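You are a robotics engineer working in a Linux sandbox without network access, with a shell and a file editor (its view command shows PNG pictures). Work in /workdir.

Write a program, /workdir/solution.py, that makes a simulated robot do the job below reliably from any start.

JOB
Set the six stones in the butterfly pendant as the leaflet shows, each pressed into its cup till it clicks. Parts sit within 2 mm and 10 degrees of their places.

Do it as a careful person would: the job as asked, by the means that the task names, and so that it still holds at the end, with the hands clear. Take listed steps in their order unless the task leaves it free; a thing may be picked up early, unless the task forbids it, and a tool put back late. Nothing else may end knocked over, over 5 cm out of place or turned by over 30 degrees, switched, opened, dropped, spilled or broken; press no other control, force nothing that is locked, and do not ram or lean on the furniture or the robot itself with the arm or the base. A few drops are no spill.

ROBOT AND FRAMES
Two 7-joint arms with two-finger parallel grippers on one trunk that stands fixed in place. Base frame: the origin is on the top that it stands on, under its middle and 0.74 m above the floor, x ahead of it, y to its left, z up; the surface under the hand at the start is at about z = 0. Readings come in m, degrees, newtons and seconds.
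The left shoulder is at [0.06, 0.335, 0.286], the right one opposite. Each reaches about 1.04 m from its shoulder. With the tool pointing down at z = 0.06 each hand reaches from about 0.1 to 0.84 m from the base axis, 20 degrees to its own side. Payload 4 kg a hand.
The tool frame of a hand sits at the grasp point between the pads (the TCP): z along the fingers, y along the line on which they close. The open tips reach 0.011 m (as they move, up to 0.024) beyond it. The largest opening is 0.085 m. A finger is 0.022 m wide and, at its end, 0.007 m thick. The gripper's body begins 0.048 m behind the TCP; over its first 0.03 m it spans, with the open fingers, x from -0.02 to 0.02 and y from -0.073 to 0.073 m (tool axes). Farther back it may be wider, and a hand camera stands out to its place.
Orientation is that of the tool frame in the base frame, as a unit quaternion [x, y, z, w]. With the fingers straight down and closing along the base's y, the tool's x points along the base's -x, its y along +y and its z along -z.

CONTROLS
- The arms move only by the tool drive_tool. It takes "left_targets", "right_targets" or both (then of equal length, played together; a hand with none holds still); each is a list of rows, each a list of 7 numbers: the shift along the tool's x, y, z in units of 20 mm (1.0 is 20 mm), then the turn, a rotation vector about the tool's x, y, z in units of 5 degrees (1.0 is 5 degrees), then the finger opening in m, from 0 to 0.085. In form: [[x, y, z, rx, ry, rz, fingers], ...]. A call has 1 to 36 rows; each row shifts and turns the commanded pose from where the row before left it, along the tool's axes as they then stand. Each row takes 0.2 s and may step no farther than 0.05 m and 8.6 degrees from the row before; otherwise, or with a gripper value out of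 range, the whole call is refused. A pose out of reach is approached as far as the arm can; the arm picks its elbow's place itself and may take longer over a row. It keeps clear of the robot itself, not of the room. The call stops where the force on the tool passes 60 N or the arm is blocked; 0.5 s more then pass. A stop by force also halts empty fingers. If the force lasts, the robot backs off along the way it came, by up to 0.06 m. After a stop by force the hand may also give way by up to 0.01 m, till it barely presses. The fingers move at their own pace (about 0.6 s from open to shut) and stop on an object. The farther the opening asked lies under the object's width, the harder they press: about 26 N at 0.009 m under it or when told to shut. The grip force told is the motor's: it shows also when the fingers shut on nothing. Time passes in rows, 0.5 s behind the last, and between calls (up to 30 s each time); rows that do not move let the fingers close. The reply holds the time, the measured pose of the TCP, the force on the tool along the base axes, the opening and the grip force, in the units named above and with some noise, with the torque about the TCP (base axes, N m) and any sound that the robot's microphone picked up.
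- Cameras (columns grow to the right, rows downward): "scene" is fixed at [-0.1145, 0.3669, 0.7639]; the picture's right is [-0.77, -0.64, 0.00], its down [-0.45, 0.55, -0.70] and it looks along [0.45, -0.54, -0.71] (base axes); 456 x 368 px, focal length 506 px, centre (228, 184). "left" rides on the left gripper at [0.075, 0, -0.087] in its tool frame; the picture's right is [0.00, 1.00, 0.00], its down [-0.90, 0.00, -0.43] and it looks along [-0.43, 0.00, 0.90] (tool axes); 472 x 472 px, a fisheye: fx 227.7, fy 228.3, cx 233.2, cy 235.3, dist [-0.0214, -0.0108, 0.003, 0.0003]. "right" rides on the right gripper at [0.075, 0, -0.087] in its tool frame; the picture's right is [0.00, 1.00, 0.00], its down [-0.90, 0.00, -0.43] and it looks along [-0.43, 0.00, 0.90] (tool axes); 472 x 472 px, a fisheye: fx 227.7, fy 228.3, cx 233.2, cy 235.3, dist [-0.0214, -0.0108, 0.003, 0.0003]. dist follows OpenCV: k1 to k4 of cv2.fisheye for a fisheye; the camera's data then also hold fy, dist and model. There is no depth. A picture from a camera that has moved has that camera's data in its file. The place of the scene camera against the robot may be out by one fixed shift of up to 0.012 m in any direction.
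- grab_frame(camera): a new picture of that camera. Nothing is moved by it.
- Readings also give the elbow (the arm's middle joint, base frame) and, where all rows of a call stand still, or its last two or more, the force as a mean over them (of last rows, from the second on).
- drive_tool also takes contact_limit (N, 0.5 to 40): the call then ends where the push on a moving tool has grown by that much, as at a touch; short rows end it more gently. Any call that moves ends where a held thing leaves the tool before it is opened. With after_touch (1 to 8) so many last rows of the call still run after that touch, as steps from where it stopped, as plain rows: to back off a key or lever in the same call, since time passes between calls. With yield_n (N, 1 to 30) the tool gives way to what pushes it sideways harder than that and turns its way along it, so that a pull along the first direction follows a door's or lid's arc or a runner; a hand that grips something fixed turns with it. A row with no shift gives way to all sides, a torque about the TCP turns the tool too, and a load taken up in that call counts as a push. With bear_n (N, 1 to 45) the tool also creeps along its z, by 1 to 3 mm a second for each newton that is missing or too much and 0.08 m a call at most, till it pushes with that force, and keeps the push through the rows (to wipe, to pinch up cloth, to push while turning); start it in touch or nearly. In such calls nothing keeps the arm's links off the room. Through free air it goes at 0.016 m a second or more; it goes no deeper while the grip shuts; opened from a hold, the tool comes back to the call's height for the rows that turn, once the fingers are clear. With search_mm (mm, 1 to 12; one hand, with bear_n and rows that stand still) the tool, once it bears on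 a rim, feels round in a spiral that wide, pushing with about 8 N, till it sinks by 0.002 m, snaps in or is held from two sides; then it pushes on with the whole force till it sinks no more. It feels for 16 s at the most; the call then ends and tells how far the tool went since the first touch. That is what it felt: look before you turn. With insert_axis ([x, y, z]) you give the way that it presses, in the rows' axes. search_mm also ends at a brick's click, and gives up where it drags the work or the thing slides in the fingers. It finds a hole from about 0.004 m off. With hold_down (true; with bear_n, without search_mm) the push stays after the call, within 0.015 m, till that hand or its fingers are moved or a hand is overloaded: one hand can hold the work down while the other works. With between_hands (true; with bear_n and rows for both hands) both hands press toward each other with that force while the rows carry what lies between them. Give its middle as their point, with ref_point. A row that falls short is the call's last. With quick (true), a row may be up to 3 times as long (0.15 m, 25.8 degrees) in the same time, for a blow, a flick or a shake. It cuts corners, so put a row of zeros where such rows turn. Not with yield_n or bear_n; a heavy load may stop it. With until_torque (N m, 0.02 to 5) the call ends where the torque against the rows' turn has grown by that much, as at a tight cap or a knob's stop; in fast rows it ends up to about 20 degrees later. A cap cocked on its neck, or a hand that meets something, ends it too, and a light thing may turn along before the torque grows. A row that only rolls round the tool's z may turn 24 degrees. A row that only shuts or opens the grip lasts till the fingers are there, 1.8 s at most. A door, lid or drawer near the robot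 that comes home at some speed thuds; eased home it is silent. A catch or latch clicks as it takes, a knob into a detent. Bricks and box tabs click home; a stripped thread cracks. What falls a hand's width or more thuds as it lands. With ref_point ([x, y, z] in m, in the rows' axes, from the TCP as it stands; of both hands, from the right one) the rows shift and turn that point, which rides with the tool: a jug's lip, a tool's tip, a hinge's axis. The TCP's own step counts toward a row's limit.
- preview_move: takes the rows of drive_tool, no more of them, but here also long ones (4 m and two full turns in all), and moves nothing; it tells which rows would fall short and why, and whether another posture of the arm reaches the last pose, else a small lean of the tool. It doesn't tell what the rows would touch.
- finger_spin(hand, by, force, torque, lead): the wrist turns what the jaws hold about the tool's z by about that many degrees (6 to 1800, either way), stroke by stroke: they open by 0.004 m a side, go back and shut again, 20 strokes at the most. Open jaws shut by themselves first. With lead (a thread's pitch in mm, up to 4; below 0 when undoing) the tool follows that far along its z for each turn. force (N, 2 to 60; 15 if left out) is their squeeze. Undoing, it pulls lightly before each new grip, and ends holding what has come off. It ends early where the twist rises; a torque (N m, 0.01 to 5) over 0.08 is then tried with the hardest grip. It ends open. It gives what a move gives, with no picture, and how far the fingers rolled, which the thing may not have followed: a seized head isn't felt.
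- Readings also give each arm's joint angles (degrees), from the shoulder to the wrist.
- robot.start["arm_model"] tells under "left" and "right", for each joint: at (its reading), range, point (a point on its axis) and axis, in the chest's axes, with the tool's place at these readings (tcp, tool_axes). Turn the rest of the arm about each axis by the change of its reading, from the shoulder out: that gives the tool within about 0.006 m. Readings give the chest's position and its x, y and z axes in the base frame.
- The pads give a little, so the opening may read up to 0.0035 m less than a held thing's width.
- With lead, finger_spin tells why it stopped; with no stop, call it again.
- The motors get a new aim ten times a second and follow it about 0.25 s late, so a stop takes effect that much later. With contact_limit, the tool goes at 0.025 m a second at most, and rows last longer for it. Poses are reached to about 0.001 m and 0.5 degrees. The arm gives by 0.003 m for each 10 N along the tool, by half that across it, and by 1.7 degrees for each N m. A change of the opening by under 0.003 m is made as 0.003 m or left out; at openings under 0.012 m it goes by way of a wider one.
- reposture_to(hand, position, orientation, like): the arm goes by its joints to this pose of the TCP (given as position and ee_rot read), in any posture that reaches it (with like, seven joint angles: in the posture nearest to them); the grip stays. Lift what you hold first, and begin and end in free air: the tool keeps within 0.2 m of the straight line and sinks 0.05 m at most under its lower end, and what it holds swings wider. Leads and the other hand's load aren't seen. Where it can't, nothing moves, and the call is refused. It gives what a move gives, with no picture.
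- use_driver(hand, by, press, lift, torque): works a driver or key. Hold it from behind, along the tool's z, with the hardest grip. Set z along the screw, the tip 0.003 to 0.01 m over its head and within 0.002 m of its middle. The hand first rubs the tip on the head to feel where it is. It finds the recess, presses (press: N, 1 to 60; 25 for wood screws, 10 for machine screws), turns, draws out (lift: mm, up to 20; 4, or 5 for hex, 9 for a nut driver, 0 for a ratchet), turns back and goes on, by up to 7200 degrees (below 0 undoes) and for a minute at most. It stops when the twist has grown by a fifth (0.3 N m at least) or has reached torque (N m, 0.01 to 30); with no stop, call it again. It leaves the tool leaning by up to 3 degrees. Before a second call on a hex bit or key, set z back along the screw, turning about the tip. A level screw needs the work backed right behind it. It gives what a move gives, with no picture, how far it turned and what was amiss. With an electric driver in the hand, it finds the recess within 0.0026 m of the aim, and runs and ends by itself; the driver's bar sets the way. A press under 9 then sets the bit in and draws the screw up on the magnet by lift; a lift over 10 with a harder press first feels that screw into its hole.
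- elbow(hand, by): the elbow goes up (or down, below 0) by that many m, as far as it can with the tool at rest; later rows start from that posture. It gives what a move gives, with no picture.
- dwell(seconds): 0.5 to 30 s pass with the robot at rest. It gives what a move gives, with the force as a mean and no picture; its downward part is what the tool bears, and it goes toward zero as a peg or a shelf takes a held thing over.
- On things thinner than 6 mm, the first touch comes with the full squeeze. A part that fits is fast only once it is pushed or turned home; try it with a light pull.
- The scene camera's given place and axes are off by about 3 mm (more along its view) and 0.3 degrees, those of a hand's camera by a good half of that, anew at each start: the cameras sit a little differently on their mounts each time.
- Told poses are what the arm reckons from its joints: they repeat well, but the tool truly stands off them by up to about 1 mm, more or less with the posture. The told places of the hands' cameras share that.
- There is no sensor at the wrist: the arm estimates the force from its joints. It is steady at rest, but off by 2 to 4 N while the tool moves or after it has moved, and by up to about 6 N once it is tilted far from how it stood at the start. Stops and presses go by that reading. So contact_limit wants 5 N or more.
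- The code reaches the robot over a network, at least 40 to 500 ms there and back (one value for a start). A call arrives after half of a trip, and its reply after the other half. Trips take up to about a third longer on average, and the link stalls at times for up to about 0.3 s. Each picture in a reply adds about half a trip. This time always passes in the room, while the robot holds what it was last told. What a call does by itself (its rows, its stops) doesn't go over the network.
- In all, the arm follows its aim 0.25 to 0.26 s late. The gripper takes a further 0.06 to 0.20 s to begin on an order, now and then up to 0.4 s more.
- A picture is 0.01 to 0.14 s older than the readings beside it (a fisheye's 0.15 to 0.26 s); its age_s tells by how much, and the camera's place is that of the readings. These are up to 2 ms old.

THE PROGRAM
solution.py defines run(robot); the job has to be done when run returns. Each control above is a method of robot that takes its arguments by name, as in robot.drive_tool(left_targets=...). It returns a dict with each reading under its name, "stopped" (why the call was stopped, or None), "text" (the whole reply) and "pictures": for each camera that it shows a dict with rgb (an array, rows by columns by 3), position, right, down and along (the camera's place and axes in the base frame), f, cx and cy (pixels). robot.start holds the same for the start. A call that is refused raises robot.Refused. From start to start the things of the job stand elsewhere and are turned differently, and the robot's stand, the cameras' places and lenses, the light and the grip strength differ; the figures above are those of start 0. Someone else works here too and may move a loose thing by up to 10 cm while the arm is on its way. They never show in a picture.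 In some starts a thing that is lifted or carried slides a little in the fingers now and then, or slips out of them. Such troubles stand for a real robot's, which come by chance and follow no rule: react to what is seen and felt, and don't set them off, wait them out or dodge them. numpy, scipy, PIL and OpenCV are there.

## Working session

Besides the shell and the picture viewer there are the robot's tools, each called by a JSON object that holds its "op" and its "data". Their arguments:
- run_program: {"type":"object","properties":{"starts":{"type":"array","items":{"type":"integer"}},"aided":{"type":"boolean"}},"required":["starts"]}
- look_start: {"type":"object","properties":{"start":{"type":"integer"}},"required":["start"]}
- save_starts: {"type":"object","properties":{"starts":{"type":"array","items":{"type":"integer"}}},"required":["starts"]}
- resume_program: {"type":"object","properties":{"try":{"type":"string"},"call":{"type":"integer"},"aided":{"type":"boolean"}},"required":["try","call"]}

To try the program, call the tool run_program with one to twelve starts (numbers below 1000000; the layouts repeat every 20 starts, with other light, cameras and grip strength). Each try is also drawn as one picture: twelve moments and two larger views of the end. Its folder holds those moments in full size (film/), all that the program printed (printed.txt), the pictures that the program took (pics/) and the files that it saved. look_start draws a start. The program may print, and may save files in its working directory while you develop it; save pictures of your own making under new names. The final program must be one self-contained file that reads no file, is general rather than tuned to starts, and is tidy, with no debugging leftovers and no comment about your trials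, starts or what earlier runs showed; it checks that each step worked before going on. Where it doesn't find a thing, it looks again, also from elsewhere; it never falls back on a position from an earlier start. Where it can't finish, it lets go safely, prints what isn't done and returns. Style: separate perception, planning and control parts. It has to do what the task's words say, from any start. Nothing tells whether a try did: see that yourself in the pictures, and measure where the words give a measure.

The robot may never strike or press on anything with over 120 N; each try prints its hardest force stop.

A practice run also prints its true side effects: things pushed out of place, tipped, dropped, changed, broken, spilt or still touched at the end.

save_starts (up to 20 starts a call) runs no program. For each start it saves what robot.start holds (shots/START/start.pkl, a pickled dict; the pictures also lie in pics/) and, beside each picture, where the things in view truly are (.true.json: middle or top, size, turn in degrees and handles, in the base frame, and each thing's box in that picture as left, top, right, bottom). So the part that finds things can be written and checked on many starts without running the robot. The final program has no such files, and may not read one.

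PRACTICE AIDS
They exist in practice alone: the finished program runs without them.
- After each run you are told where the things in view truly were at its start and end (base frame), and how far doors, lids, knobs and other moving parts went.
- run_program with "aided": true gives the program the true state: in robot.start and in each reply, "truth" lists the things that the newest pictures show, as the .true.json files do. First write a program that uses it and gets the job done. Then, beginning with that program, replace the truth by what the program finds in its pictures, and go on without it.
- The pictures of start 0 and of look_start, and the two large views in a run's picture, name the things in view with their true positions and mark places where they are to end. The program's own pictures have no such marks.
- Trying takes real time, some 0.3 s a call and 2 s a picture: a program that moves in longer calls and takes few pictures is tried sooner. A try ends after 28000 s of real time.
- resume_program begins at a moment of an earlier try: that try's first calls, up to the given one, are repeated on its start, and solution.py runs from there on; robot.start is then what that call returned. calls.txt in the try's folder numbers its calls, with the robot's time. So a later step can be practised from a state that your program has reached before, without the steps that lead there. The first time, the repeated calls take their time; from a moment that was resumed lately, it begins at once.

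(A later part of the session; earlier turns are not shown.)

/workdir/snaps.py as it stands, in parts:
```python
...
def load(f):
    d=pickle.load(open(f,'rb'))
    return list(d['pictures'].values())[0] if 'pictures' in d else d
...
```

```bash
cd /workdir && cat src/b_perc3.py src/c_plan0.py src/d_ctrl.py
```

```text
def stone_evidence(views, kind, centres, axes, spacing, on_wood):
    """How much of the views (in square millimetres each) a stone explains in each of these poses.

    The foot is a mirror and the pearl nearly so: they look pale where they show the ceiling."""
    middles, areas, top = stone_facets(kind, spacing)
    turned = np.swapaxes(axes, -1, -2)
    points, areas = middles @ turned + centres[:, None], areas @ turned * 1e6
    normals, total = unit(areas), 0
    for view in views:
        sight = unit(view.eye - centres)[:, None]
        facing = (normals * sight).sum(-1)
        rise = 2 * facing * normals[..., 2] - sight[..., 2]
        skyward = np.clip(0.5 + 2 * rise, 0, 1)
        if kind == "pearl":
            cool = view.sample("cool", points)
            if on_wood:
                expected = np.where(top, 0.125 + 0.1 * rise, 0.14 + 0.135 * rise)
            else:
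                expected = np.where(top, 0.23, 0.52 - 0.24 * skyward)
            as_ground = np.minimum(np.minimum(np.abs(cool), np.clip(0.64 - cool, 0, None)), PC)
            look = (as_ground ** 2 - np.minimum(np.abs(cool - expected), PC) ** 2) / PC ** 2
            look = look * view.sample("pure", points) + PG * view.sample("grey", points) * np.where(top, -1, 1)
        else:
            look = np.where(top, view.sample(kind, points), FW * view.sample("pale", points) * skyward)
        total += (look * np.maximum((areas * sight).sum(-1), 0)).sum(-1)
    return total / len(views)


PG, PC, FW = 0.3, 0.18, 0.7


def stone_axes(lean, tilt, spin):
    """Axes of a stone that is spun about its own axis and tilted towards a heading."""
    return Rotation.from_euler("ZYZ", np.stack([lean, tilt, spin], -1), degrees=True).as_matrix()


def refine_stone(views, bench, stone, steps, spacing, halvings):
    """Shift and turn a stone by such steps (x, y, z; degrees about them) to fit the views.

    Where its height is free, it has to stay in touch with what it lies on."""
    on_wood = stone.centre[2] - resting_height(stone.kind, stone.axes) < BOARD_TOP / 2
    slack = 0.0035 if bench.on_block(stone.centre) else 0.0005

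    def poses(trials):
        return trials[:, :3], Rotation.from_rotvec(trials[:, 3:], degrees=True).as_matrix() @ stone.axes

    def score(trials):
        centres, axes = poses(trials)
        value = stone_evidence(views, stone.kind, centres, axes, spacing, on_wood)
        if steps[2] > 0:
            points = stone_facets(stone.kind, 0.002)[0] @ np.swapaxes(axes, -1, -2) + centres[:, None]
            gap = np.abs(bench.ground_distance(points).min(-1))
            value -= 50 * face_area(stone.kind) * np.clip(gap - slack, 0, None)
        return value

    best, value = climb(score, [*stone.centre, 0, 0, 0], steps, halvings)
    centres, axes = poses(best[None])
    return value, Stone(stone.kind, centres[0], axes[0])


def face_area(kind):
    return np.pi * np.prod(RADII[kind]) * 1e6


def fit_stone(views, bench, kind, near):
    """The evidence for a stone of this kind near a point, and the pose that explains the views best.

    On open ground it stands, lies on its side or is upside down; by a step or a stone it may lean."""
    oval = Stone(kind, near).oval
    levels = np.unique(bench.floor(near + scattered(1, 1, 100) * max(RADII[kind])))
    levels = np.union1d(levels, [CUP_FLOOR] if levels[-1] == RIM_TOP else [])
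    propped = len(levels) > 1 or any(0.008 < np.linalg.norm(other.centre - near) < max(RADII[kind]) + other.radii[0]
                                     for other in bench.stones())
    shifts = grid(*[np.linspace(-0.006, 0.006, 5)] * 2).reshape(-1, 3)

    def best_of(leans, tilts, spins, level, free):
        rough = []
        for axes in stone_axes(*np.array(list(product(leans, tilts, spins)), float).T):
            centres = shifts + [*near[:2], level + resting_height(kind, axes)]
            scores = stone_evidence(views, kind, centres, axes[None], 0.002, level == 0)
            rough.append((scores.max(), Stone(kind, centres[scores.argmax()], axes)))
        steps = np.array([0.001, 0.001, 0.001 * free, 6 * free, 6 * free, 6 * (len(leans) > 1)])
        closer = [refine_stone(views, bench, stone, steps, 0.002, 2)
                  for _, stone in sorted(rough, key=itemgetter(0))[-4:]]
        return max(closer, key=itemgetter(0)) + (steps, 0.94 if free else 1)

    compass = range(0, 360, 30)
    options = [best_of(compass if tilt == 90 else compass[:6 if oval else 1], [tilt], [90], level, False)
               for level, tilt in product(levels, (0, 90, 180))]
    if propped:
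        options.append(best_of(compass, (25, 55, 135), (0, 45, 90, 135) if oval else [0], levels[0], True))
    finals = []
    for _, stone, steps, trust in sorted(options, key=itemgetter(0))[-3:]:
        value, stone = refine_stone(views, bench, stone, steps / 3, 0.001, 3)
        finals.append((value * trust, stone))
    fit_stone.last = finals
    return max(finals, key=itemgetter(0))


def views_of(views, bench, point, count):
    """The nearest views that have a point in free sight."""
    def shows(view):
        line = point + np.linspace(0.1, 0.9, 20)[:, None] * (view.eye - point)
        return view.sample("seen", point[None, None])[0, 0] > 0.99 and bench.tall_distance(line).min() > 0
    return sorted(filter(shows, views), key=lambda view: np.linalg.norm(view.eye - point))[:count]


def identify(views, bench, kinds, near):
    """The stone of one of these kinds that lies near a point, or None."""
    views = views_of(views, bench, near, 3)
    if not views:
        return None
    value, stone = max((fit_stone(views, bench, kind, near) for kind in kinds), key=itemgetter(0))
    identify.last = value / face_area(stone.kind)
    return stone if value > (0.25 if stone.kind == "pearl" or stone.tilt > 135 else 0.05) * face_area(stone.kind) else None


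def spot_stones(views, bench):
    """All loose stones that the views show."""
    cell = 0.0015
    x, y, _ = bench.block.origin
    points = grid(np.arange(0, x + WORK_SPACE[0], cell), y + np.arange(-0.45, 0.45, cell))
    points[..., 2] = bench.floor(points) + 0.008
    searched = bench.tall_distance(points) > 0.003
    for cup in bench.filled:
        searched &= bench.stone_in_cup(cup).distance(points) > 0.001
    ring = np.hypot(*np.indices((33, 33)) - 16)
    ring = ((ring > 13) & (ring < 16.5)).astype(np.float32)
    stones = []
    for look in ("teal", "purple", "pink", "pale"):
        strength = np.zeros(points.shape[:2], np.float32)
        for view in views:
            patch = cv2.morphologyEx(view.sample(look, points), cv2.MORPH_OPEN, np.ones((3, 3), np.uint8))
            patch = cv2.GaussianBlur(np.maximum(patch, 0) * searched, (0, 0), 0.004 / cell)
            if look == "pale":
                ground = np.maximum(view.sample("wood", points), view.sample("felt", points))
                patch *= (cv2.filter2D(ground, -1, ring / ring.sum()) > 0.1) & ~bench.on_block(points, 0.004)
            strength = np.maximum(strength, patch)
        peaks = np.argwhere((strength == ndimage.maximum_filter(strength, 13)) & (strength > 0.2))
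        for peak in sorted(map(tuple, peaks), key=lambda peak: -strength[peak])[:10]:
            if all(other.distance(points[peak]) > 0.003 for other in stones + bench.stones()):
                stone = identify(views, bench, list(RADII) if look == "pale" else [look], points[peak])
                spot_stones.log.append((look, points[peak].round(3).tolist(), round(float(strength[peak]), 2), stone and stone.kind, round(float(identify.last), 2)))
                if stone and all(other.distance(stone.centre) > 0.002 for other in stones + bench.stones()):
                    stones.append(stone)
    return stones
spot_stones.log = []
identify.last = 0


# ======================================================================================
# Planning
# ======================================================================================

def shoulder(hand):
    return np.array([0.06, 0.335 * SIDE[hand], 0.286])


def raised_elbow(hand, wrist):
    """Where the elbow is when it stands as high as it can."""
    span = wrist - shoulder(hand)
    length = np.clip(np.linalg.norm(span, axis=-1, keepdims=True), 0.15, UPPER_ARM + FOREARM - 1e-4)
    along = unit(span)
    foot = (UPPER_ARM ** 2 - FOREARM ** 2 + length ** 2) / (2 * length)
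    out = np.sqrt(np.maximum(UPPER_ARM ** 2 - foot ** 2, 0))
    return shoulder(hand) + along * foot + unit(UP - along * along[..., 2:]) * out


def wrist_of(pose):
    return pose[..., :3] - WRIST_TO_TCP * pose_axes(pose)[..., 2]


def roll_from_stop(hand, pose):
    """The wrist's roll, 0 to 360: its two stops meet where the camera faces the shoulder."""
    return SIDE[hand] * (pose[..., 3] - heading(wrist_of(pose) - shoulder(hand))) % 360


def strain(hand, pose):
    """0 for an easy posture, more near the arm's limits, infinite out of reach."""
    wrist = wrist_of(pose)
    span = np.linalg.norm(wrist - shoulder(hand), axis=-1)
    elbow = raised_elbow(hand, wrist)
    bend = np.degrees(np.arccos(np.clip((unit(wrist - elbow) * pose_axes(pose)[..., 2]).sum(-1), -1, 1)))
    mast = np.min([np.linalg.norm((elbow + (wrist - elbow) * share)[..., :2], axis=-1)
                   for share in (0, 0.25, 0.5, 0.75, 1)], axis=0)
    stop = np.abs(wrapped(roll_from_stop(hand, pose)))
    cost = (np.clip((0.29 - span) / 0.03, 0, None) + np.clip((bend - 95) / 12, 0, None)
            + np.clip((25 - stop) / 15, 0, None) + np.clip((0.13 - mast) / 0.03, 0, None))
    return np.where((span > 0.256) & (span < 0.70) & (bend < 109) & (mast > 0.09), cost, np.inf)


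def clearance(bench, pose, opening, but=None):
    """Least gap between the hand and the things; its bulky parts count as 3 mm larger."""
    centres, radii = hand_spheres(opening)
    points = pose[..., None, :3] + centres @ np.swapaxes(pose_axes(pose), -1, -2)
    return (bench.distance(points, but) - np.where(radii > 0, radii + 0.003, 0)).min(-1)


def plan_views(bench, hand, point, yaw_now, count):
    """Poses that show a point from close by, each from another side."""
    yaw, pitch, ahead, aside, height = np.array(list(product(
        np.arange(0, 360, 15), (-25, 0, 20), (0.0, 0.03, 0.06), (-0.06, 0, 0.06), (0.09, 0.125, 0.16)))).T
    forward = np.stack([np.cos(np.radians(yaw)), np.sin(np.radians(yaw)), 0 * yaw], -1)
    eye = point - forward * ahead[:, None] - np.cross(UP, forward) * aside[:, None] + UP * height[:, None]
    axes = tool_axes(yaw, pitch)
    poses = np.column_stack([eye - axes @ CAMERA_MOUNT, yaw, pitch])
    sight = np.einsum("nij,ni->nj", axes, unit(point - eye))
    forward_angle = np.degrees(np.arctan2(-sight[:, 0], sight[:, 2]))
    in_view = (sight @ [-0.43, 0, 0.9] > 0.66) & (forward_angle < np.where(aside == 0, 42, 22))
    cost = strain(hand, poses) + np.linalg.norm(point - eye, axis=1) / 0.05
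    keep = in_view & np.isfinite(cost)
    poses, eye, cost = poses[keep], eye[keep], cost[keep]
    keep = clearance(bench, poses, WIDE_OPEN) > 0.012
    poses, sights, cost = poses[keep], unit(eye[keep] - point), cost[keep]
    chosen, apart = [], np.full(len(poses), 50.0)
    while len(chosen) < count and len(poses):
        best = np.argmin(cost + np.abs(wrapped(poses[:, 3] - yaw_now)) / 150 - apart / 12)
        chosen.append(poses[best])
        apart = np.minimum(apart, np.degrees(np.arccos(np.clip(sights @ sights[best], -1, 1))))
        yaw_now = poses[best, 3]
    return chosen


def between(start, goal):
    """Evenly spaced poses from start (left out) to goal, each within one row of the last."""
    change = goal - start
    count = max(np.linalg.norm(change[:3]) / 0.03, np.hypot(change[3], change[4]) / 8, 1)
    return np.linspace(start, goal, int(np.ceil(count)) + 1)[1:]


def unwound(hand, pose):
    """The same pose with the yaw that lies between the wrist's two stops."""
    pose = pose.copy()
    pose[3] = heading(wrist_of(pose) - shoulder(hand)) + SIDE[hand] * roll_from_stop(hand, pose)
    return pose


def plan_route(bench, hand, start, goal, opening):
    """Corner poses of a way that clears the things and stays in reach, or None."""
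    goal = unwound(hand, goal)
    hub = shoulder(hand) + [0.24, -0.26 * SIDE[hand], 0]
    for detour, lift in product((False, True), (0.0, 0.02, 0.04, 0.07, 0.11, 0.16)):
        level = min(start[2], goal[2]) + lift
        corners = [start, shifted(start, UP * max(level - start[2], 0))]
        if detour:
            height = max(level, min(max(start[2], goal[2]), 0.2))
            corners += [np.array([*hub[:2], height, yaw, 0]) for yaw in (start[3], goal[3])]
        corners += [shifted(goal, UP * max(level - goal[2], 0)), goal]
        inner = np.concatenate([between(a, b) for a, b in zip(corners[1:-2], corners[2:-1])])
        least = min(0.012, *(clearance(bench, pose, opening) - 0.001 for pose in (corners[1], corners[-2])))
        span = np.linalg.norm(wrist_of(inner) - shoulder(hand), axis=-1)
        if least > 0.007 and clearance(bench, inner, opening).min() >= least and span.min() > 0.25:
            return [b for a, b in zip(corners, corners[1:]) if np.abs(b - a).max() > 1e-6] or [goal]
    return None


# ======================================================================================
# Control
# ======================================================================================

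class Setback(Exception):
    """A step did not go as planned; the job looks again and goes on."""


class Hand:
    """One arm with its gripper and camera. It keeps track of the pose that it was told to take."""

    def __init__(self, robot, name):
        self.robot, self.name = robot, name
        self.reading = robot.start
        self.opening = min(self.read("width"), WIDE_OPEN)
        self.clicks = 0
        self.mount_error = np.zeros(6)
        self.aim = np.array([0, 0, 0, 0, 0.0])
        self.aim[3] = (heading(self.position - shoulder(name))
                       + SIDE[name] * (180 - self.read("joint angles")[6]))
        self.resume_from_here()

    def read(self, what):
        return self.reading[f"{self.name}_{what}"]

    @property
    def position(self):
        return np.array(self.read("position"))

    @property
    def axes(self):
        return Rotation.from_quat(self.read("ee_rot")).as_matrix()

    def resume_from_here(self):
        axes = self.axes
        yaw = self.aim[3] + wrapped(heading(axes[:, 1]) - 90 - self.aim[3])
        self.aim = np.array([*self.position, yaw, np.degrees(np.arctan2(axes[2, 0], -axes[2, 2]))])
        self.aim_axes = axes

    def rows(self, poses):
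        position, axes, rows = self.aim[:3], self.aim_axes, []
        for pose in poses:
            turn = Rotation.from_matrix(axes.T @ pose_axes(pose)).as_rotvec(degrees=True)
            rows.append([float(v) for v in (*(axes.T @ (pose[:3] - position) / 0.02), *(turn / 5), self.opening)])
            position, axes = pose[:3], pose_axes(pose)
        return rows

    def note(self, reply):
        self.reading = reply
        heard = [line for line in reply["text"].splitlines() if line.startswith("heard")]
        self.clicks += any("snap" in line or "click" in line for line in heard)
        trace(self, reply)

    def play(self, poses, **options):
        """Drive through these poses; returns why the move was stopped, or None."""
        for first in range(0, len(poses), 36):
            part = poses[first:first + 36]
            self.note(self.robot.drive_tool(**{f"{self.name}_targets": self.rows(part)}, **options))
            self.aim, self.aim_axes = part[-1].copy(), pose_axes(part[-1])
            if self.reading["stopped"]:
                self.resume_from_here()
                return self.reading["stopped"]
        return None

    def path(self, corners):
        return np.concatenate([between(a, b) for a, b in zip([self.aim, *corners], corners)])

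    def can_reach(self, corners):
        poses = self.path(corners)
        picked = poses[np.unique(np.linspace(0, len(poses) - 1, 30).round().astype(int))]
        return "short" not in self.robot.preview_move(**{f"{self.name}_targets": self.rows(picked)})["text"]

    def move(self, *corners):
        """Go through free air and check the arrival."""
        stopped = self.play(self.path(corners))
        if stopped:
            raise Setback(f"the {self.name} hand {stopped}")
        miss = np.linalg.norm(self.position - self.aim[:3])
        twist = Rotation.from_matrix(self.axes.T @ self.aim_axes).magnitude()
        if miss > 0.0015 or twist > np.radians(0.7):
            self.resume_from_here()
        if miss > 0.006 or twist > np.radians(3):
            raise Setback(f"the {self.name} hand fell short of its goal")

    def raise_elbow(self):
        sag = raised_elbow(self.name, wrist_of(self.aim))[2] - self.read("elbow")[2]
        if sag > 0.04:
            self.note(self.robot.elbow(hand=self.name, by=float(min(sag, 0.3))))

    def travel(self, bench, goal):
        """Go to a pose clear of all things, elbow high."""
        corners = plan_route(bench, self.name, self.aim, goal, self.opening)
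        if corners is None:
            raise Setback(f"no free way for the {self.name} hand")
        poses = self.path(corners)
        stages = np.array_split(poses, 1 + int(np.ptp(np.append(poses[:, 4], self.aim[4])) // 30))
        for stage in stages:
            self.move(*stage)
            self.raise_elbow()

    def set_opening(self, opening):
        self.opening = float(np.clip(opening, 0, WIDE_OPEN))
        self.play(self.aim[None])

    def rest(self):
        self.note(self.robot.dwell(seconds=0.5))
```

```bash
cd /workdir && cat ex.py src/dev.py lab.py t7.py t10.py t1.py mont.py snaps.py crops.py; ls runs runs/*| head -120
```

```text
def bench_from_truth(T):
    b=[t for t in T if 'blue project' in t['name']][0]; l=[t for t in T if 'leaflet' in t['name']][0]
    blk=Place(np.array([b['centre'][0]+0.005,b['centre'][1],0]),0.)
    ly=l['yaw']+90
    B=Bench(blk,blk,Place(np.array([*l['centre'][:2],0])-about_z(ly)@[0.0965,0,0],ly))
    for t in T:
        if 'stone' in t['name']:
            B.loose.append(Stone({'cream':'pearl'}.get(t['name'].split()[0],t['name'].split()[0]),np.array(t['centre']),about_z(t['yaw']+90))); B.loose[-1].odd=t['tilt']>3 or t['centre'][2]<0.01 or 'cream' in t['name']
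    return B
N=[0]
def snap(robot,h,name):
    h.rest(); r=robot.grab_frame(camera=h.name); N[0]+=1
    r['last']={k:v for k,v in h.reading.items() if k!='pictures'}
    pickle.dump(r,open(f'snap_{N[0]:03d}_{name}_{h.name}.pkl','wb')); return r
def run(robot):
    H={n:Hand(robot,n) for n in SIDE}
    B=bench_from_truth(robot.start['truth'])
    c=B.block.origin
    def park(n):
        H[n].travel(B,np.array([0.36,c[1]+0.43*SIDE[n],0.24,60.*SIDE[n],0]))
    park('left')
    done=[]
    for n in('right','left'):
        h=H[n]
        for dy in(-.13,.13):
            try:
                h.travel(B,np.array([c[0]+0.03,c[1]+dy,0.22,0,0])); r=snap(robot,h,'survey')
            except Setback as e: print('SETBACK',e)
        if n=='right': B=bench_from_truth(r['truth']+[t for t in robot.start['truth'] if not any(np.allclose(t['centre'],u['centre'],atol=.003) for u in r['truth'])])
        for yaw in(30,-45,-120):
            yaw*=-SIDE[n]
            h.travel(B,np.array([*(c+about_z(yaw)@[0.045,0,0.085]),yaw,0])); snap(robot,h,'cal')
        for i,s in enumerate(B.loose):
            if not s.odd or (s.centre[1]>0.05 if s.centre[0]<0.25 else s.centre[1]<c[1])!=(n=='right'): continue
            V=plan_views(B,n,s.centre,h.aim[3],3)
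            for v in V:
                try: h.travel(B,v); snap(robot,h,f'{s.kind}{i}')
                except Setback as e: print('SETBACK',e)
        park(n)


import pickle
VERBOSE = False
def trace(hand, reply):
    ex=[l for l in reply['text'].split('\n') if not l.startswith(('t:','left_','right_','chest')) and 'joints allow' not in l]
    if VERBOSE: print(f"  t{reply['t']:.0f} {hand.name[0]} p{np.round(hand.position*1000,1).tolist()} w{hand.read('width')*1000:.1f} g{hand.read('finger_force'):.0f} F{hand.read('force')} j{np.round(hand.read('joint angles')).astype(int).tolist()} ez{hand.read('elbow')[2]:.2f}",*ex)
import glob,pickle,sys,os,time
from mont import mont
for _f in('a_model','b_perc','b_perc2','b_perc3','c_plan0','c_plan1'):
    if os.path.exists(f'/workdir/src/{_f}.py'): exec(compile(open(f'/workdir/src/{_f}.py').read(),_f,'exec'))
np.set_printoptions(precision=4,suppress=True,linewidth=200)
def lv(f):
    d=pickle.load(open(f,'rb'));h,p=list(d['pictures'].items())[0];L=d['last']
    v=View(p,np.array(L[h+'_position']),Rotation.from_quat(L[h+'_ee_rot']).as_matrix(),min(L[h+'_width'],.085));v.truth=d.get('truth');v.name=f;v.hand=h;return v
def sv(n):
    s=pickle.load(open(f'shots/{n}/start.pkl','rb'))
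    return [View(s['pictures']['scene'])]+[View(s['pictures'][h],np.array(s[h+'_position']),Rotation.from_quat(s[h+'_ee_rot']).as_matrix()) for h in('left','right')]
def show(v):
    o=np.zeros((*v.seen.shape,3))
    for k,c in dict(wood=(40,70,90),felt=(110,40,0),pale=(255,255,255),teal=(150,220,0),pink=(150,100,255),purple=(255,0,170)).items(): o+=np.clip(v.looks[k],0,1)[...,None]*c
    r=v.lens['rgb'][...,::-1].copy();cv2.drawContours(r,cv2.findContours(v.seen,cv2.RETR_LIST,cv2.CHAIN_APPROX_NONE)[0],-1,(0,255,0),1)
    return r,np.clip(o,0,255).astype(np.uint8)
from lab import *
import lab,collections
CAL=pickle.load(open('cal.pkl','rb'))
def groups(pat='*'):
    for (run,h),(o,yaw,m) in CAL.items():
        G=collections.defaultdict(list)
        for f in sorted(glob.glob(f'{run}/snap_*_{pat}[0-9]_{h}.pkl')): G[f.split('_')[-2]].append(f)
        for n,F in G.items():
            V=[lv(f).remount(m) for f in F];k=n[:-1];B=Place(o,yaw)
            T=[t for t in V[-1].truth if t['name'].startswith({'pearl':'cream'}.get(k,k))]
            t=min(T,key=lambda t:sum(np.linalg.norm(np.array(t['centre'])-v.eye) for v in V))
            if run.endswith('t6') and n=='pink4': continue
            yield run,n,k,V,Bench(B,B,None),t
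def overlay(v,s,n=200,half=.02):
    d=unit(s.centre-v.eye);r=unit(np.cross(d,UP));dn=np.cross(d,r);g=np.linspace(-half,half,n)
    u,w=v.project(s.centre+g[None,:,None]*r+g[:,None,None]*dn);im=cv2.remap(v.lens['rgb'],u,w,cv2.INTER_CUBIC)[...,::-1].copy()
    a=np.linspace(0,2*np.pi,40)
    for z,rho,c in((0,1,(0,255,255)),(FOOT_HEIGHT,1,(255,255,0)),(WALL_HEIGHT,1,(0,255,0)),(STONE_HEIGHT,.05,(0,0,255))):
        P=np.stack([rho*s.radii[0]*np.cos(a),rho*s.radii[1]*np.sin(a),a*0+z-STONE_HEIGHT/2],-1)@s.axes.T+s.centre-v.eye
        P=P*(np.linalg.norm(s.centre-v.eye)/(P@d))[:,None]
        for x,y in zip(P@r,P@dn): cv2.circle(im,(int((x+half)/2/half*(n-1)+.5),int((y+half)/2/half*(n-1)+.5)),0,c,-1)
    return im
if __name__=='__main__':
  ims=[];R=[]
  for run,n,k,V,B,t in groups(sys.argv[1] if len(sys.argv)>1 else '*'):
    t0=time.time();e,s=fit_stone(V,B,k,np.array(t['centre'])+[.002,-.002,0]);R.append(s)
    print(run[-7:],n,'true',t['tilt'],t['yaw'],'| fit',round(s.tilt),round(heading(s.axes[:,2])),round(heading(s.axes[:,1])),((s.centre-t['centre'])*1000).round(1),round(e),[(round(o[1].tilt),round(o[0])) for o in fit_stone.last],round(time.time()-t0,1))
    ims+=[overlay(v,s) for v in V]
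  mont(ims,9,'v/a.png');pickle.dump([(s.kind,s.centre,s.axes) for s in R],open('v/fits.pkl','wb'))
from lab import *
CAL=pickle.load(open('cal.pkl','rb'))
for (run,h),(o,yaw,m) in CAL.items():
    S=[lv(f).remount(m) for f in sorted(glob.glob(f'{run}/snap*survey_{h}.pkl'))];B=Place(o,yaw)
    bench=Bench(B,find_leaflet(S,B));t0=time.time();spot_stones.log.clear();R=spot_stones(S,bench)
    T={tuple(t['centre']):t for v in S for t in v.truth if 'stone' in t['name']};o=''
    for c,t in T.items():
        k=t['name'].split()[0].replace('cream','pearl');s=min(R,key=lambda s:np.linalg.norm(s.centre-c));d=np.linalg.norm(s.centre-c)*1000
        o+=f" {k[:3]}{t['tilt']}:{d:.0f}mm/{s.tilt:.0f}" if d<8 and s.kind==k else f' MISS {k}{c}'
    print(run[-7:],h[0],len(R),o,round(time.time()-t0,1),[(l[3],l[2],l[4]) for l in spot_stones.log if l[3] and l[0]=='pale'],[l for l in spot_stones.log if not l[3]])
from lab import *
e=[]
for n in range(20):
    V=sv(n);c=find_felt(V)
    import json
    T=[t for t in json.load(open(f'shots/{n}/pics/000_scene.true.json'))['things'] if 'blue proj' in t['name']]
    e.append((c-T[0]['centre'])[:2])
print(np.abs(e).max(0))
CAL={}
for run in sorted(glob.glob('runs/00[78]*')):
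  for h in('right','left'):
    t0=time.time()
    S=[lv(f) for f in sorted(glob.glob(f'{run}/snap*survey_{h}.pkl'))];C=[lv(f) for f in sorted(glob.glob(f'{run}/snap*cal_{h}.pkl'))]
    T=S[0].truth+S[1].truth;b=np.array([t for t in T if 'blue proj' in t['name']][0]['centre']);l=[t for t in T if 'leaflet' in t['name']][0]
    B=find_block(S,b+[.05,-.04,0]);r=fit_block(S+C,B,np.append(CAMERA_MOUNT,[0,0,0]));f,sc,n=fit_block.last
    L=find_leaflet(S,r[0]);Lt=np.array(l['centre'])-about_z(l['yaw']+90)@[.0965,0,0]
    CAL[run,h]=(r[0].origin,r[0].yaw,r[1])
    print(run[5:],h[0],((B.origin-b)[:2]*1000).round(1),((r[0].origin-b)[:2]*1000).round(1),round(r[0].yaw,2),(f[3:]*1000).round(1),round(sc,2),'L',((L.origin-Lt)[:2]*1000).round(),round(L.yaw-l['yaw']-90,1),round(find_leaflet.last,2),round(time.time()-t0,1))
pickle.dump(CAL,open('cal.pkl','wb'))
import sys,cv2,numpy as np
def mont(ims,cols,out,scale=1):
    ims=[cv2.imread(i) if isinstance(i,str) else i for i in ims]
    ims=[cv2.resize(i,None,fx=scale,fy=scale,interpolation=cv2.INTER_CUBIC) for i in ims]
    h=max(i.shape[0] for i in ims);w=max(i.shape[1] for i in ims)
    rows=(len(ims)+cols-1)//cols
    o=np.zeros((rows*h,cols*w,3),np.uint8)
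    for k,i in enumerate(ims):
        if i.ndim==2:i=cv2.cvtColor(i,cv2.COLOR_GRAY2BGR)
        o[k//cols*h:k//cols*h+i.shape[0],k%cols*w:k%cols*w+i.shape[1]]=i
    cv2.imwrite(out,o)
if __name__=='__main__':
    mont(sys.argv[4:],int(sys.argv[2]),sys.argv[1],float(sys.argv[3]))
import sys,pickle,glob,cv2,numpy as np
from mont import mont
def load(f):
    d=pickle.load(open(f,'rb'))
    return list(d['pictures'].values())[0] if 'pictures' in d else d
if __name__=='__main__':
    out,cols,scale,crop=sys.argv[1],int(sys.argv[2]),float(sys.argv[3]),eval(sys.argv[4])
    ims=[]
    for f in sys.argv[5:]:
        im=load(f)['rgb'][...,::-1].copy()
        if crop: im=im[crop[1]:crop[3],crop[0]:crop[2]].copy()
        im=cv2.resize(im,None,fx=scale,fy=scale,interpolation=cv2.INTER_CUBIC)
        cv2.putText(im,f.split('/')[-1][5:-4],(3,14),0,0.5,(0,255,255),1)
        ims.append(im)
    mont(ims,cols,out)
from geo import *
import sys,glob
def crop(p,X,half=0.02,n=240):
    # rectified pinhole crop looking at X
    c=np.array(p['position']);d=X-c;L=np.linalg.norm(d);d/=L
    r=np.cross(d,[0,0,1.]);r/=np.linalg.norm(r)+1e-9;dn=np.cross(d,r)
    g=np.linspace(-half,half,n)
    P=X+g[None,:,None]*r+g[:,None,None]*dn
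    uv=proj(p,P).astype(np.float32)
    return cv2.remap(p['rgb'],uv[...,0],uv[...,1],cv2.INTER_CUBIC)
if __name__=='__main__':
    ims=[]
    for f in sys.argv[2:]:
        d=pickle.load(open(f,'rb'));p=load(f)
        name=f.split('_')[-2]; kind=name.rstrip('0123456789')
        T=[t for t in d['truth'] if t['name'].startswith({'pearl':'cream'}.get(kind,kind))]
        t=min(T,key=lambda t:np.linalg.norm(np.array(t['centre'])-p['position']))
        im=crop(p,np.array(t['centre']),n=300)[...,::-1].copy()
        el=np.degrees(np.arcsin((p['position'][2]-t['centre'][2])/np.linalg.norm(np.array(t['centre'])-p['position'])))
        cv2.putText(im,f.split('/')[-1][5:-4]+f' {el:.0f}',(3,14),0,0.45,(0,255,255),1);ims.append(im)
    mont(ims,int(sys.argv[1]),'v/a.png')
runs:
002_start4
003_start4
004_start3
005_start3
006_start3
007_start6
008_start13
008_start14
008_start15
008_start17
008_start18
008_start4

runs/002_start4:
pics

runs/003_start4:
calls.txt
film
film.png
pics
printed.txt
snap_001_right.pkl
snap_002_right.pkl
snap_003_right.pkl
snap_004_right.pkl
snap_005_right.pkl
snap_006_right.pkl
snap_007_right.pkl
snap_008_right.pkl
snap_009_right.pkl
solution.py

runs/004_start3:
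calls.txt
film
film.png
pics
printed.txt
snap_001_purpabove.pkl
snap_002_purparound.pkl
snap_003_purpgrip.pkl
snap_004_purplift.pkl
snap_005_purpside.pkl
snap_006_purpside2.pkl
snap_007_creaabove.pkl
snap_008_creaaround.pkl
snap_009_creagrip.pkl
snap_010_crealift.pkl
snap_011_creaside.pkl
snap_012_pinkabove.pkl
snap_013_pinkaround.pkl
snap_014_pinkgrip.pkl
snap_015_pinklift.pkl
snap_016_pinkside.pkl
snap_017_tealabove.pkl
snap_018_tealaround.pkl
snap_019_tealgrip.pkl
snap_020_teallift.pkl
snap_021_tealside.pkl
solution.py

runs/005_start3:
calls.txt
film
film.png
pics
printed.txt
snap_001_right.pkl
snap_002_right.pkl
snap_003_right.pkl
snap_004_right.pkl
snap_005_right.pkl
snap_006_right.pkl
snap_007_right.pkl
snap_008_right.pkl
snap_009_right.pkl
snap_010_right.pkl
snap_011_right.pkl
snap_012_right.pkl
snap_013_rightfing.pkl
snap_014_rightfing.pkl
snap_015_rightfing.pkl
snap_016_rightfing.pkl
snap_017_rightfing.pkl
snap_018_left.pkl
snap_019_left.pkl
snap_020_left.pkl
snap_021_left.pkl
snap_022_left.pkl
snap_023_left.pkl
snap_024_left.pkl
snap_025_left.pkl
snap_026_left.pkl
snap_027_left.pkl
snap_028_left.pkl
snap_029_left.pkl
snap_030_leftfing.pkl
snap_031_leftfing.pkl
snap_032_leftfing.pkl
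snap_033_leftfing.pkl
snap_034_leftfing.pkl
solution.py

runs/006_start3:
calls.txt
film
film.png
pics
printed.txt
snap_001_purpover.pkl
snap_002_purpin.pkl
snap_003_purpafter.pkl
snap_004_creaover.pkl
snap_005_creain.pkl
snap_006_creaafter.pkl
snap_007_pinkover.pkl
snap_008_pinkin.pkl
snap_009_pinkafter.pkl
```

View /workdir/start0/pics/000_scene.png

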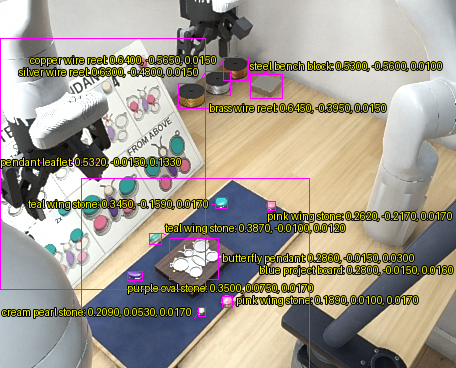

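```bash
cd /workdir && cat runs/006_start3/solution.py | tail -70; cat runs/006_start3/printed.txt | cut -c1-200 | head -70; python3 -c "
import pickle
d=pickle.load(open('runs/006_start3/snap_003_purpafter.pkl','rb'));print(d.keys());print(d['text']);print(d['truth'][:3])"
```

```text
            out.append([float(x) for x in [*(Ri.T@(p-p0)/n/0.02),*(np.degrees(rv)/n/5),w]])
        return out
    def drive(s,h,rows,**k):
        for i in range(0,len(rows),36):
            s.last=s.r.drive_tool(**{h+'_targets':rows[i:i+36]},**k)
            if s.last.get('truth'): s.truth=s.last['truth']
            if extra(s.last): print('  >>',extra(s.last))
            if s.last['stopped']: break
        return s.last
    def move(s,h,p,R=None,w=None,step=0.03,n=None,**k):
        p0,R0=s.cmd[h]
        if R is None:R=R0
        if w is not None: s.w[h]=w
        r=s.drive(h,s.rows(p0,R0,np.array(p,float),R,min(s.w[h],0.085),step,n=n),**k)
        p1,R1=s.pose(h)
        s.cmd[h]=(np.array(p,float),R)
        if r['stopped'] or np.linalg.norm(p1-p)>0.004 or 'bear_n' in k: s.cmd[h]=(p1,R1)
        print('move',h,np.array(p),'err',((p1-p)*1000).round(1),np.degrees(Rot.from_matrix(R1@R.T).as_rotvec()).round(1),'w',r[h+'_width'],r[h+'_finger_force'],'F',r[h+'_force'],'t',r['t'])
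        return r
    def dwell(s,h,t=0.5):
        r=s.last=s.r.dwell(seconds=t); p1,R1=s.pose(h); p,R=s.cmd[h]
        print('   dwell err',((p1-p)*1000).round(1),np.degrees(Rot.from_matrix(R1@R.T).as_rotvec()).round(1),'F',r[h+'_force'],extra(r))
    def snap(s,c,name=None):
        r=s.r.grab_frame(camera=c)
        if r.get('truth'): s.truth=r['truth']
        s.n+=1
        r['last']={k:v for k,v in s.last.items() if k!='pictures'}
        pickle.dump(r,open(f'snap_{s.n:03d}_{name or c}.pkl','wb'))
        return r
    def things(s,name): return [t for t in s.truth if name in t['name']]
def yawR(close_deg):
    a=(close_deg-90+90)%180-90
    return Rz(a)@DOWN
def exact(a,h,p,R):
    p=np.array(p); a.move(h,p,R)
    for i in range(3):
        e=p-a.pose(h)[0]
        if np.linalg.norm(e)<0.0004: break
        a.move(h,a.cmd[h][0]+e*0.8,R)
def run(robot):
    a=A(robot)
    h='right'
    T={}
    for c in a.truth: T.setdefault(c['name'][:4],[]).append(c)
    B=np.array([0.28,-0.015,0])
    a.move('left',[0.3,0.3,0.3],DOWN)
    for key,d,k,cup,yaw,mode in (('purp',0.012,0,(-.005,0),0,'step'),('crea',0.012,0,(.021,0),0,'step'),('pink',0.018,1,(-.017,.022),-70,'search'),('teal',0.024,0,(.0143,-.027),60,'search')):
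        t=sorted(T[key],key=lambda t:t['centre'][1])[k]; c=np.array(t['centre'])
        R=yawR(t['yaw']) if key=='purp' else DOWN
        z=t['foot_top_z'][0]+0.0055+0.024
        a.move(h,[c[0],c[1],0.08],R,w=d+0.014)
        exact(a,h,[c[0],c[1],z],R)
        r=a.move(h,a.cmd[h][0],R,w=max(0,d-0.009),n=1); print('GRIP at',a.pose(h)[0])
        a.move(h,[c[0],c[1],0.09],R)
        R=Rz(yaw)@DOWN
        C=B+[*cup,0]
        if mode=='search': C+=[0.0012,0.001,0]
        a.move(h,C+[0,0,0.09],R)
        exact(a,h,C+[0,0,0.033+0.0295+0.002],R); a.snap(h,key+'over')
        if mode=='step':
            for i in range(16):
                r=a.move(h,a.cmd[h][0]-[0,0,0.001],R,n=1); print('   z',r['right_position'])
                if r['right_force'][2]>35: break
        else:
            r=a.move(h,a.cmd[h][0]-[0,0,0.004],R,n=4,contact_limit=5); print('   z',r['right_position'])
            r=a.move(h,a.cmd[h][0],R,n=3,bear_n=25,search_mm=3); print('   z',r['right_position'])
        a.snap(h,key+'in')
        a.move(h,a.pose(h)[0],R,w=d+0.006,n=1)
        a.move(h,C+[0,0,0.09],R); a.snap(h,key+'after')
        print([ (t['name'],t['centre'],t['tilt'],t['foot_top_z']) for t in a.things(key)])
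move left [0.3 0.3 0.3] err [0.5 0.1 0.2] [-0.1 -0.1  0. ] w 0.085 0.0 F [-1.2, -2.5, 2.1] t 2.6
move right [ 0.329 -0.182  0.08 ] err [ 0.  -0.1  0.3] [-0.1  0.2  0.2] w 0.0265 0.1 F [-0.8, -1.8, 0.7] t 5.1
move right [ 0.329  -0.182   0.0405] err [-0.8  0.1 -0.3] [-0.2  0.3  0.1] w 0.0265 0.0 F [0.3, -0.7, 0.6] t 6.4
move right [ 0.3296 -0.1821  0.0407] err [-0.3 -0.5 -0. ] [-0.1  0.2  0.1] w 0.0265 0.1 F [0.5, -0.1, 0.8] t 7.4
move right [ 0.3294 -0.1816  0.0406] err [-0.4 -0.3  0.1] [-0.1  0.2  0.1] w 0.0265 0.1 F [0.4, -0.5, -1.7] t 8.5
move right [ 0.3294 -0.1816  0.0406] err [-0.4 -0.3  0.2] [-0.1  0.2  0.1] w 0.0121 29.3 F [0.3, -0.7, -1.5] t 10.0
GRIP at [ 0.329  -0.1819  0.0408]
move right [ 0.329 -0.182  0.09 ] err [-0.8  0.   0.8] [-0.1  0.2  0.1] w 0.0121 29.6 F [-0.1, -1.3, -0.7] t 11.4
move right [ 0.275 -0.015  0.09 ] err [-0.4  0.2 -0.2] [0.  0.2 0.3] w 0.0121 29.2 F [-1.6, -1.1, -0.4] t 13.5
move right [ 0.275  -0.015   0.0645] err [-0.1 -0.1 -0.1] [-0.1  0.1 -0.1] w 0.0121 29.9 F [1.4, -0.4, -1.4] t 14.5
move right [ 0.275  -0.015   0.0635] err [-0.3  0.  -0.1] [-0.1  0.1 -0.1] w 0.0121 29.2 F [1.0, -0.5, 0.4] t 16.2
   z [0.2747, -0.015, 0.0634]
move right [ 0.275  -0.015   0.0625] err [ 0.  -0.1  0.2] [ 0.   0.1 -0.1] w 0.0121 29.5 F [0.0, -0.1, -0.9] t 17.2
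   z [0.275, -0.0151, 0.0627]
move right [ 0.275  -0.015   0.0615] err [-0.1  0.   0. ] [ 0.   0.1 -0.1] w 0.0121 30.0 F [-0.7, -1.2, 0.5] t 18.3
   z [0.2749, -0.015, 0.0615]
move right [ 0.275  -0.015   0.0605] err [0.  0.2 0.6] [ 0.   0.1 -0.1] w 0.0121 29.8 F [0.5, -0.8, 0.8] t 19.4
   z [0.275, -0.0148, 0.0611]
move right [ 0.275  -0.015   0.0595] err [0.  0.1 1.6] [ 0.   0.1 -0.1] w 0.0121 29.4 F [0.2, -1.1, 2.5] t 20.4
   z [0.275, -0.0149, 0.0611]
move right [ 0.275  -0.015   0.0585] err [0.1 0.3 2.5] [ 0.   0.1 -0.1] w 0.0121 29.9 F [-0.1, -1.4, 4.6] t 21.5
   z [0.2751, -0.0147, 0.061]
move right [ 0.275  -0.015   0.0575] err [0.3 0.4 3.5] [ 0.   0.1 -0.1] w 0.0121 29.3 F [-0.5, -1.9, 7.2] t 22.6
   z [0.2753, -0.0146, 0.061]
move right [ 0.275  -0.015   0.0565] err [0.1 0.2 4.3] [ 0.1  0.  -0.1] w 0.0121 29.6 F [0.2, -1.6, 9.1] t 23.7
   z [0.2751, -0.0148, 0.0608]
move right [ 0.2751 -0.0148  0.0598] err [0.1 0.2 0.9] [ 0.   0.  -0.1] w 0.0121 29.4 F [-1.0, -2.8, 12.0] t 24.7
   z [0.2752, -0.0146, 0.0607]
move right [ 0.2751 -0.0148  0.0588] err [0.1 0.2 1.9] [ 0.1 -0.1 -0.1] w 0.0121 29.5 F [-0.5, -2.5, 13.9] t 25.8
   z [0.2752, -0.0146, 0.0607]
  >> ['heard: snap']
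move right [ 0.2751 -0.0148  0.0578] err [0.  0.  2.1] [ 0.   0.  -0.1] w 0.0121 29.5 F [-0.6, -2.7, 14.6] t 26.9
   z [0.2751, -0.0148, 0.0599]
move right [ 0.2751 -0.0148  0.0568] err [0.  0.  3.1] [ 0.   0.  -0.1] w 0.0121 30.0 F [-1.7, -3.6, 17.1] t 27.9
   z [0.2751, -0.0148, 0.0599]
move right [ 0.2751 -0.0148  0.0558] err [0.  0.1 4.1] [ 0.   0.  -0.1] w 0.0121 29.8 F [-2.1, -4.1, 19.3] t 29.0
   z [0.2751, -0.0147, 0.0599]
move right [ 0.2751 -0.0147  0.0589] err [0.1 0.1 0.9] [ 0.   0.  -0.1] w 0.0121 29.1 F [-2.2, -4.5, 21.3] t 30.1
   z [0.2752, -0.0146, 0.0598]
move right [ 0.2751 -0.0147  0.0579] err [ 0.3 -0.2  0.6] [ 0.   0.  -0.1] w 0.0121 29.4 F [-1.6, -4.4, 20.7] t 31.1
   z [0.2754, -0.0149, 0.0585]
move right [ 0.2751 -0.0147  0.0569] err [0.4 0.  1.3] [ 0.1 -0.1 -0.1] w 0.0121 29.7 F [-1.1, -3.3, 21.0] t 32.2
   z [0.2755, -0.0147, 0.0582]
move right [ 0.2755 -0.0147  0.0582] err [-0.1  0.4 -2. ] [0.1 0.  0.2] w 0.0183 0.1 F [-0.1, -2.3, 15.1] t 34.4
move right [ 0.275 -0.015  0.09 ] err [-0.5 -0.2 -7.8] [0.  0.  0.2] w 0.0175 0.1 F [-0.4, -1.3, -1.4] t 35.6
[('purple oval stone', [0.275, -0.014, 0.036], 0, [0.03, 0.042])]
move right [ 0.202 -0.076  0.08 ] err [-0.3  0.1  0. ] [ 0.1 -0.1  0.2] w 0.0257 0.0 F [0.2, -0.8, -1.0] t 37.9
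move right [ 0.202  -0.076   0.0405] err [-0.8  0.   0.1] [0.  0.  0.2] w 0.0257 0.0 F [-0.7, -1.0, 0.3] t 39.2
move right [ 0.2026 -0.076   0.0404] err [ 0.1 -0.1  0.6] [0.  0.  0.2] w 0.0257 0.0 F [-1.3, -1.5, -0.9] t 40.2
move right [ 0.2021 -0.0759  0.04  ] err [-0.1  0.5 -0.3] [0.  0.  0.2] w 0.0257 0.0 F [-0.3, -2.2, -0.9] t 41.3
move right [ 0.2021 -0.0764  0.0407] err [-0.1  0.2 -0.4] [0.  0.  0.2] w 0.0257 0.1 F [0.0, -1.6, -0.7] t 42.4
move right [ 0.2021 -0.0764  0.0407] err [-0.2  0.3 -0.5] [0.  0.  0.2] w 0.0121 28.2 F [0.0, -1.7, -0.7] t 43.8
GRIP at [ 0.2019 -0.0761  0.0402]
move right [ 0.202 -0.076  0.09 ] err [-0.1  0.4  0.5] [0.  0.  0.2] w 0.0121 27.9 F [-0.1, -2.9, -0.3] t 45.2
move right [ 0.301 -0.015  0.09 ] err [ 0.3  0.  -0.8] [-0.1  0.2  0.2] w 0.0121 27.5 F [-0.5, -1.8, -1.9] t 46.9
move right [ 0.301  -0.015   0.0645] err [-0.  -0.3 -0.7] [0.  0.  0.2] w 0.0121 28.5 F [-0.1, -2.3, -0.4] t 48.0
move right [ 0.301  -0.0148  0.0651] err [ 0.4 -0.   0.2] [0.  0.  0.2] w 0.0121 28.9 F [-0.6, -2.1, 1.0] t 49.1
move right [ 0.3007 -0.0149  0.0644] err [ 0.2 -0.4 -0.6] [0.  0.  0.2] w 0.0121 27.9 F [-1.5, -1.6, 0.2] t 50.1
move right [ 0.3008 -0.0147  0.065 ] err [-0.2 -0.7  0. ] [0.  0.  0.2] w 0.0121 28.3 F [0.1, -2.4, -1.1] t 51.2
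move right [ 0.3008 -0.0147  0.064 ] err [ 0.6 -0.  -0.2] [0.  0.  0.2] w 0.0121 29.0 F [0.2, -2.3, -0.4] t 52.9
   z [0.3014, -0.0147, 0.0638]
move right [ 0.3008 -0.0147  0.063 ] err [ 0.7 -0.1 -0.5] [0.  0.  0.2] w 0.0121 27.9 F [1.0, -1.8, -0.9] t 53.9
   z [0.3015, -0.0148, 0.0625]
move right [ 0.3008 -0.0147  0.062 ] err [ 0.4 -0.1 -0.5] [0.  0.  0.2] w 0.0121 27.7 F [0.7, -1.4, -1.1] t 55.0
   z [0.3012, -0.0148, 0.0615]
move right [ 0.3008 -0.0147  0.061 ] err [ 0.5 -0.2 -0.4] [0.  0.  0.2] w 0.0121 28.4 F [-0.5, -0.9, -0.9] t 56.1
   z [0.3013, -0.0149, 0.0606]
move right [ 0.3008 -0.0147  0.06  ] err [ 0.7 -0.   0.5] [0.  0.  0.2] w 0.0121 28.3 F [-0.4, -0.6, 1.5] t 57.2
   z [0.3015, -0.0147, 0.0605]
move right [ 0.3008 -0.0147  0.059 ] err [ 0.5 -0.2  1.4] [ 0.1 -0.1  0.2] w 0.0121 28.5 F [-0.1, -0.7, 4.4] t 58.2
dict_keys(['stopped', 'text', 'taken', 'truth', 'pictures', 'last'])
taken
[{'name': 'purple oval stone', 'centre': [0.275, -0.014, 0.036], 'size': [0.012, 0.028, 0.011], 'yaw': -90.0, 'tilt': 0, 'foot_top_z': [0.03, 0.042]}, {'name': 'cream pearl stone', 'centre': [0.202, -0.076, 0.017], 'size': [0.012, 0.012, 0.011], 'yaw': -104.0, 'tilt': 0, 'foot_top_z': [0.011, 0.022]}, {'name': 'teal wing stone', 'centre': [0.353, -0.104, 0.017], 'size': [0.024, 0.024, 0.011], 'yaw': 137.0, 'tilt': 0, 'foot_top_z': [0.011, 0.022]}]
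```

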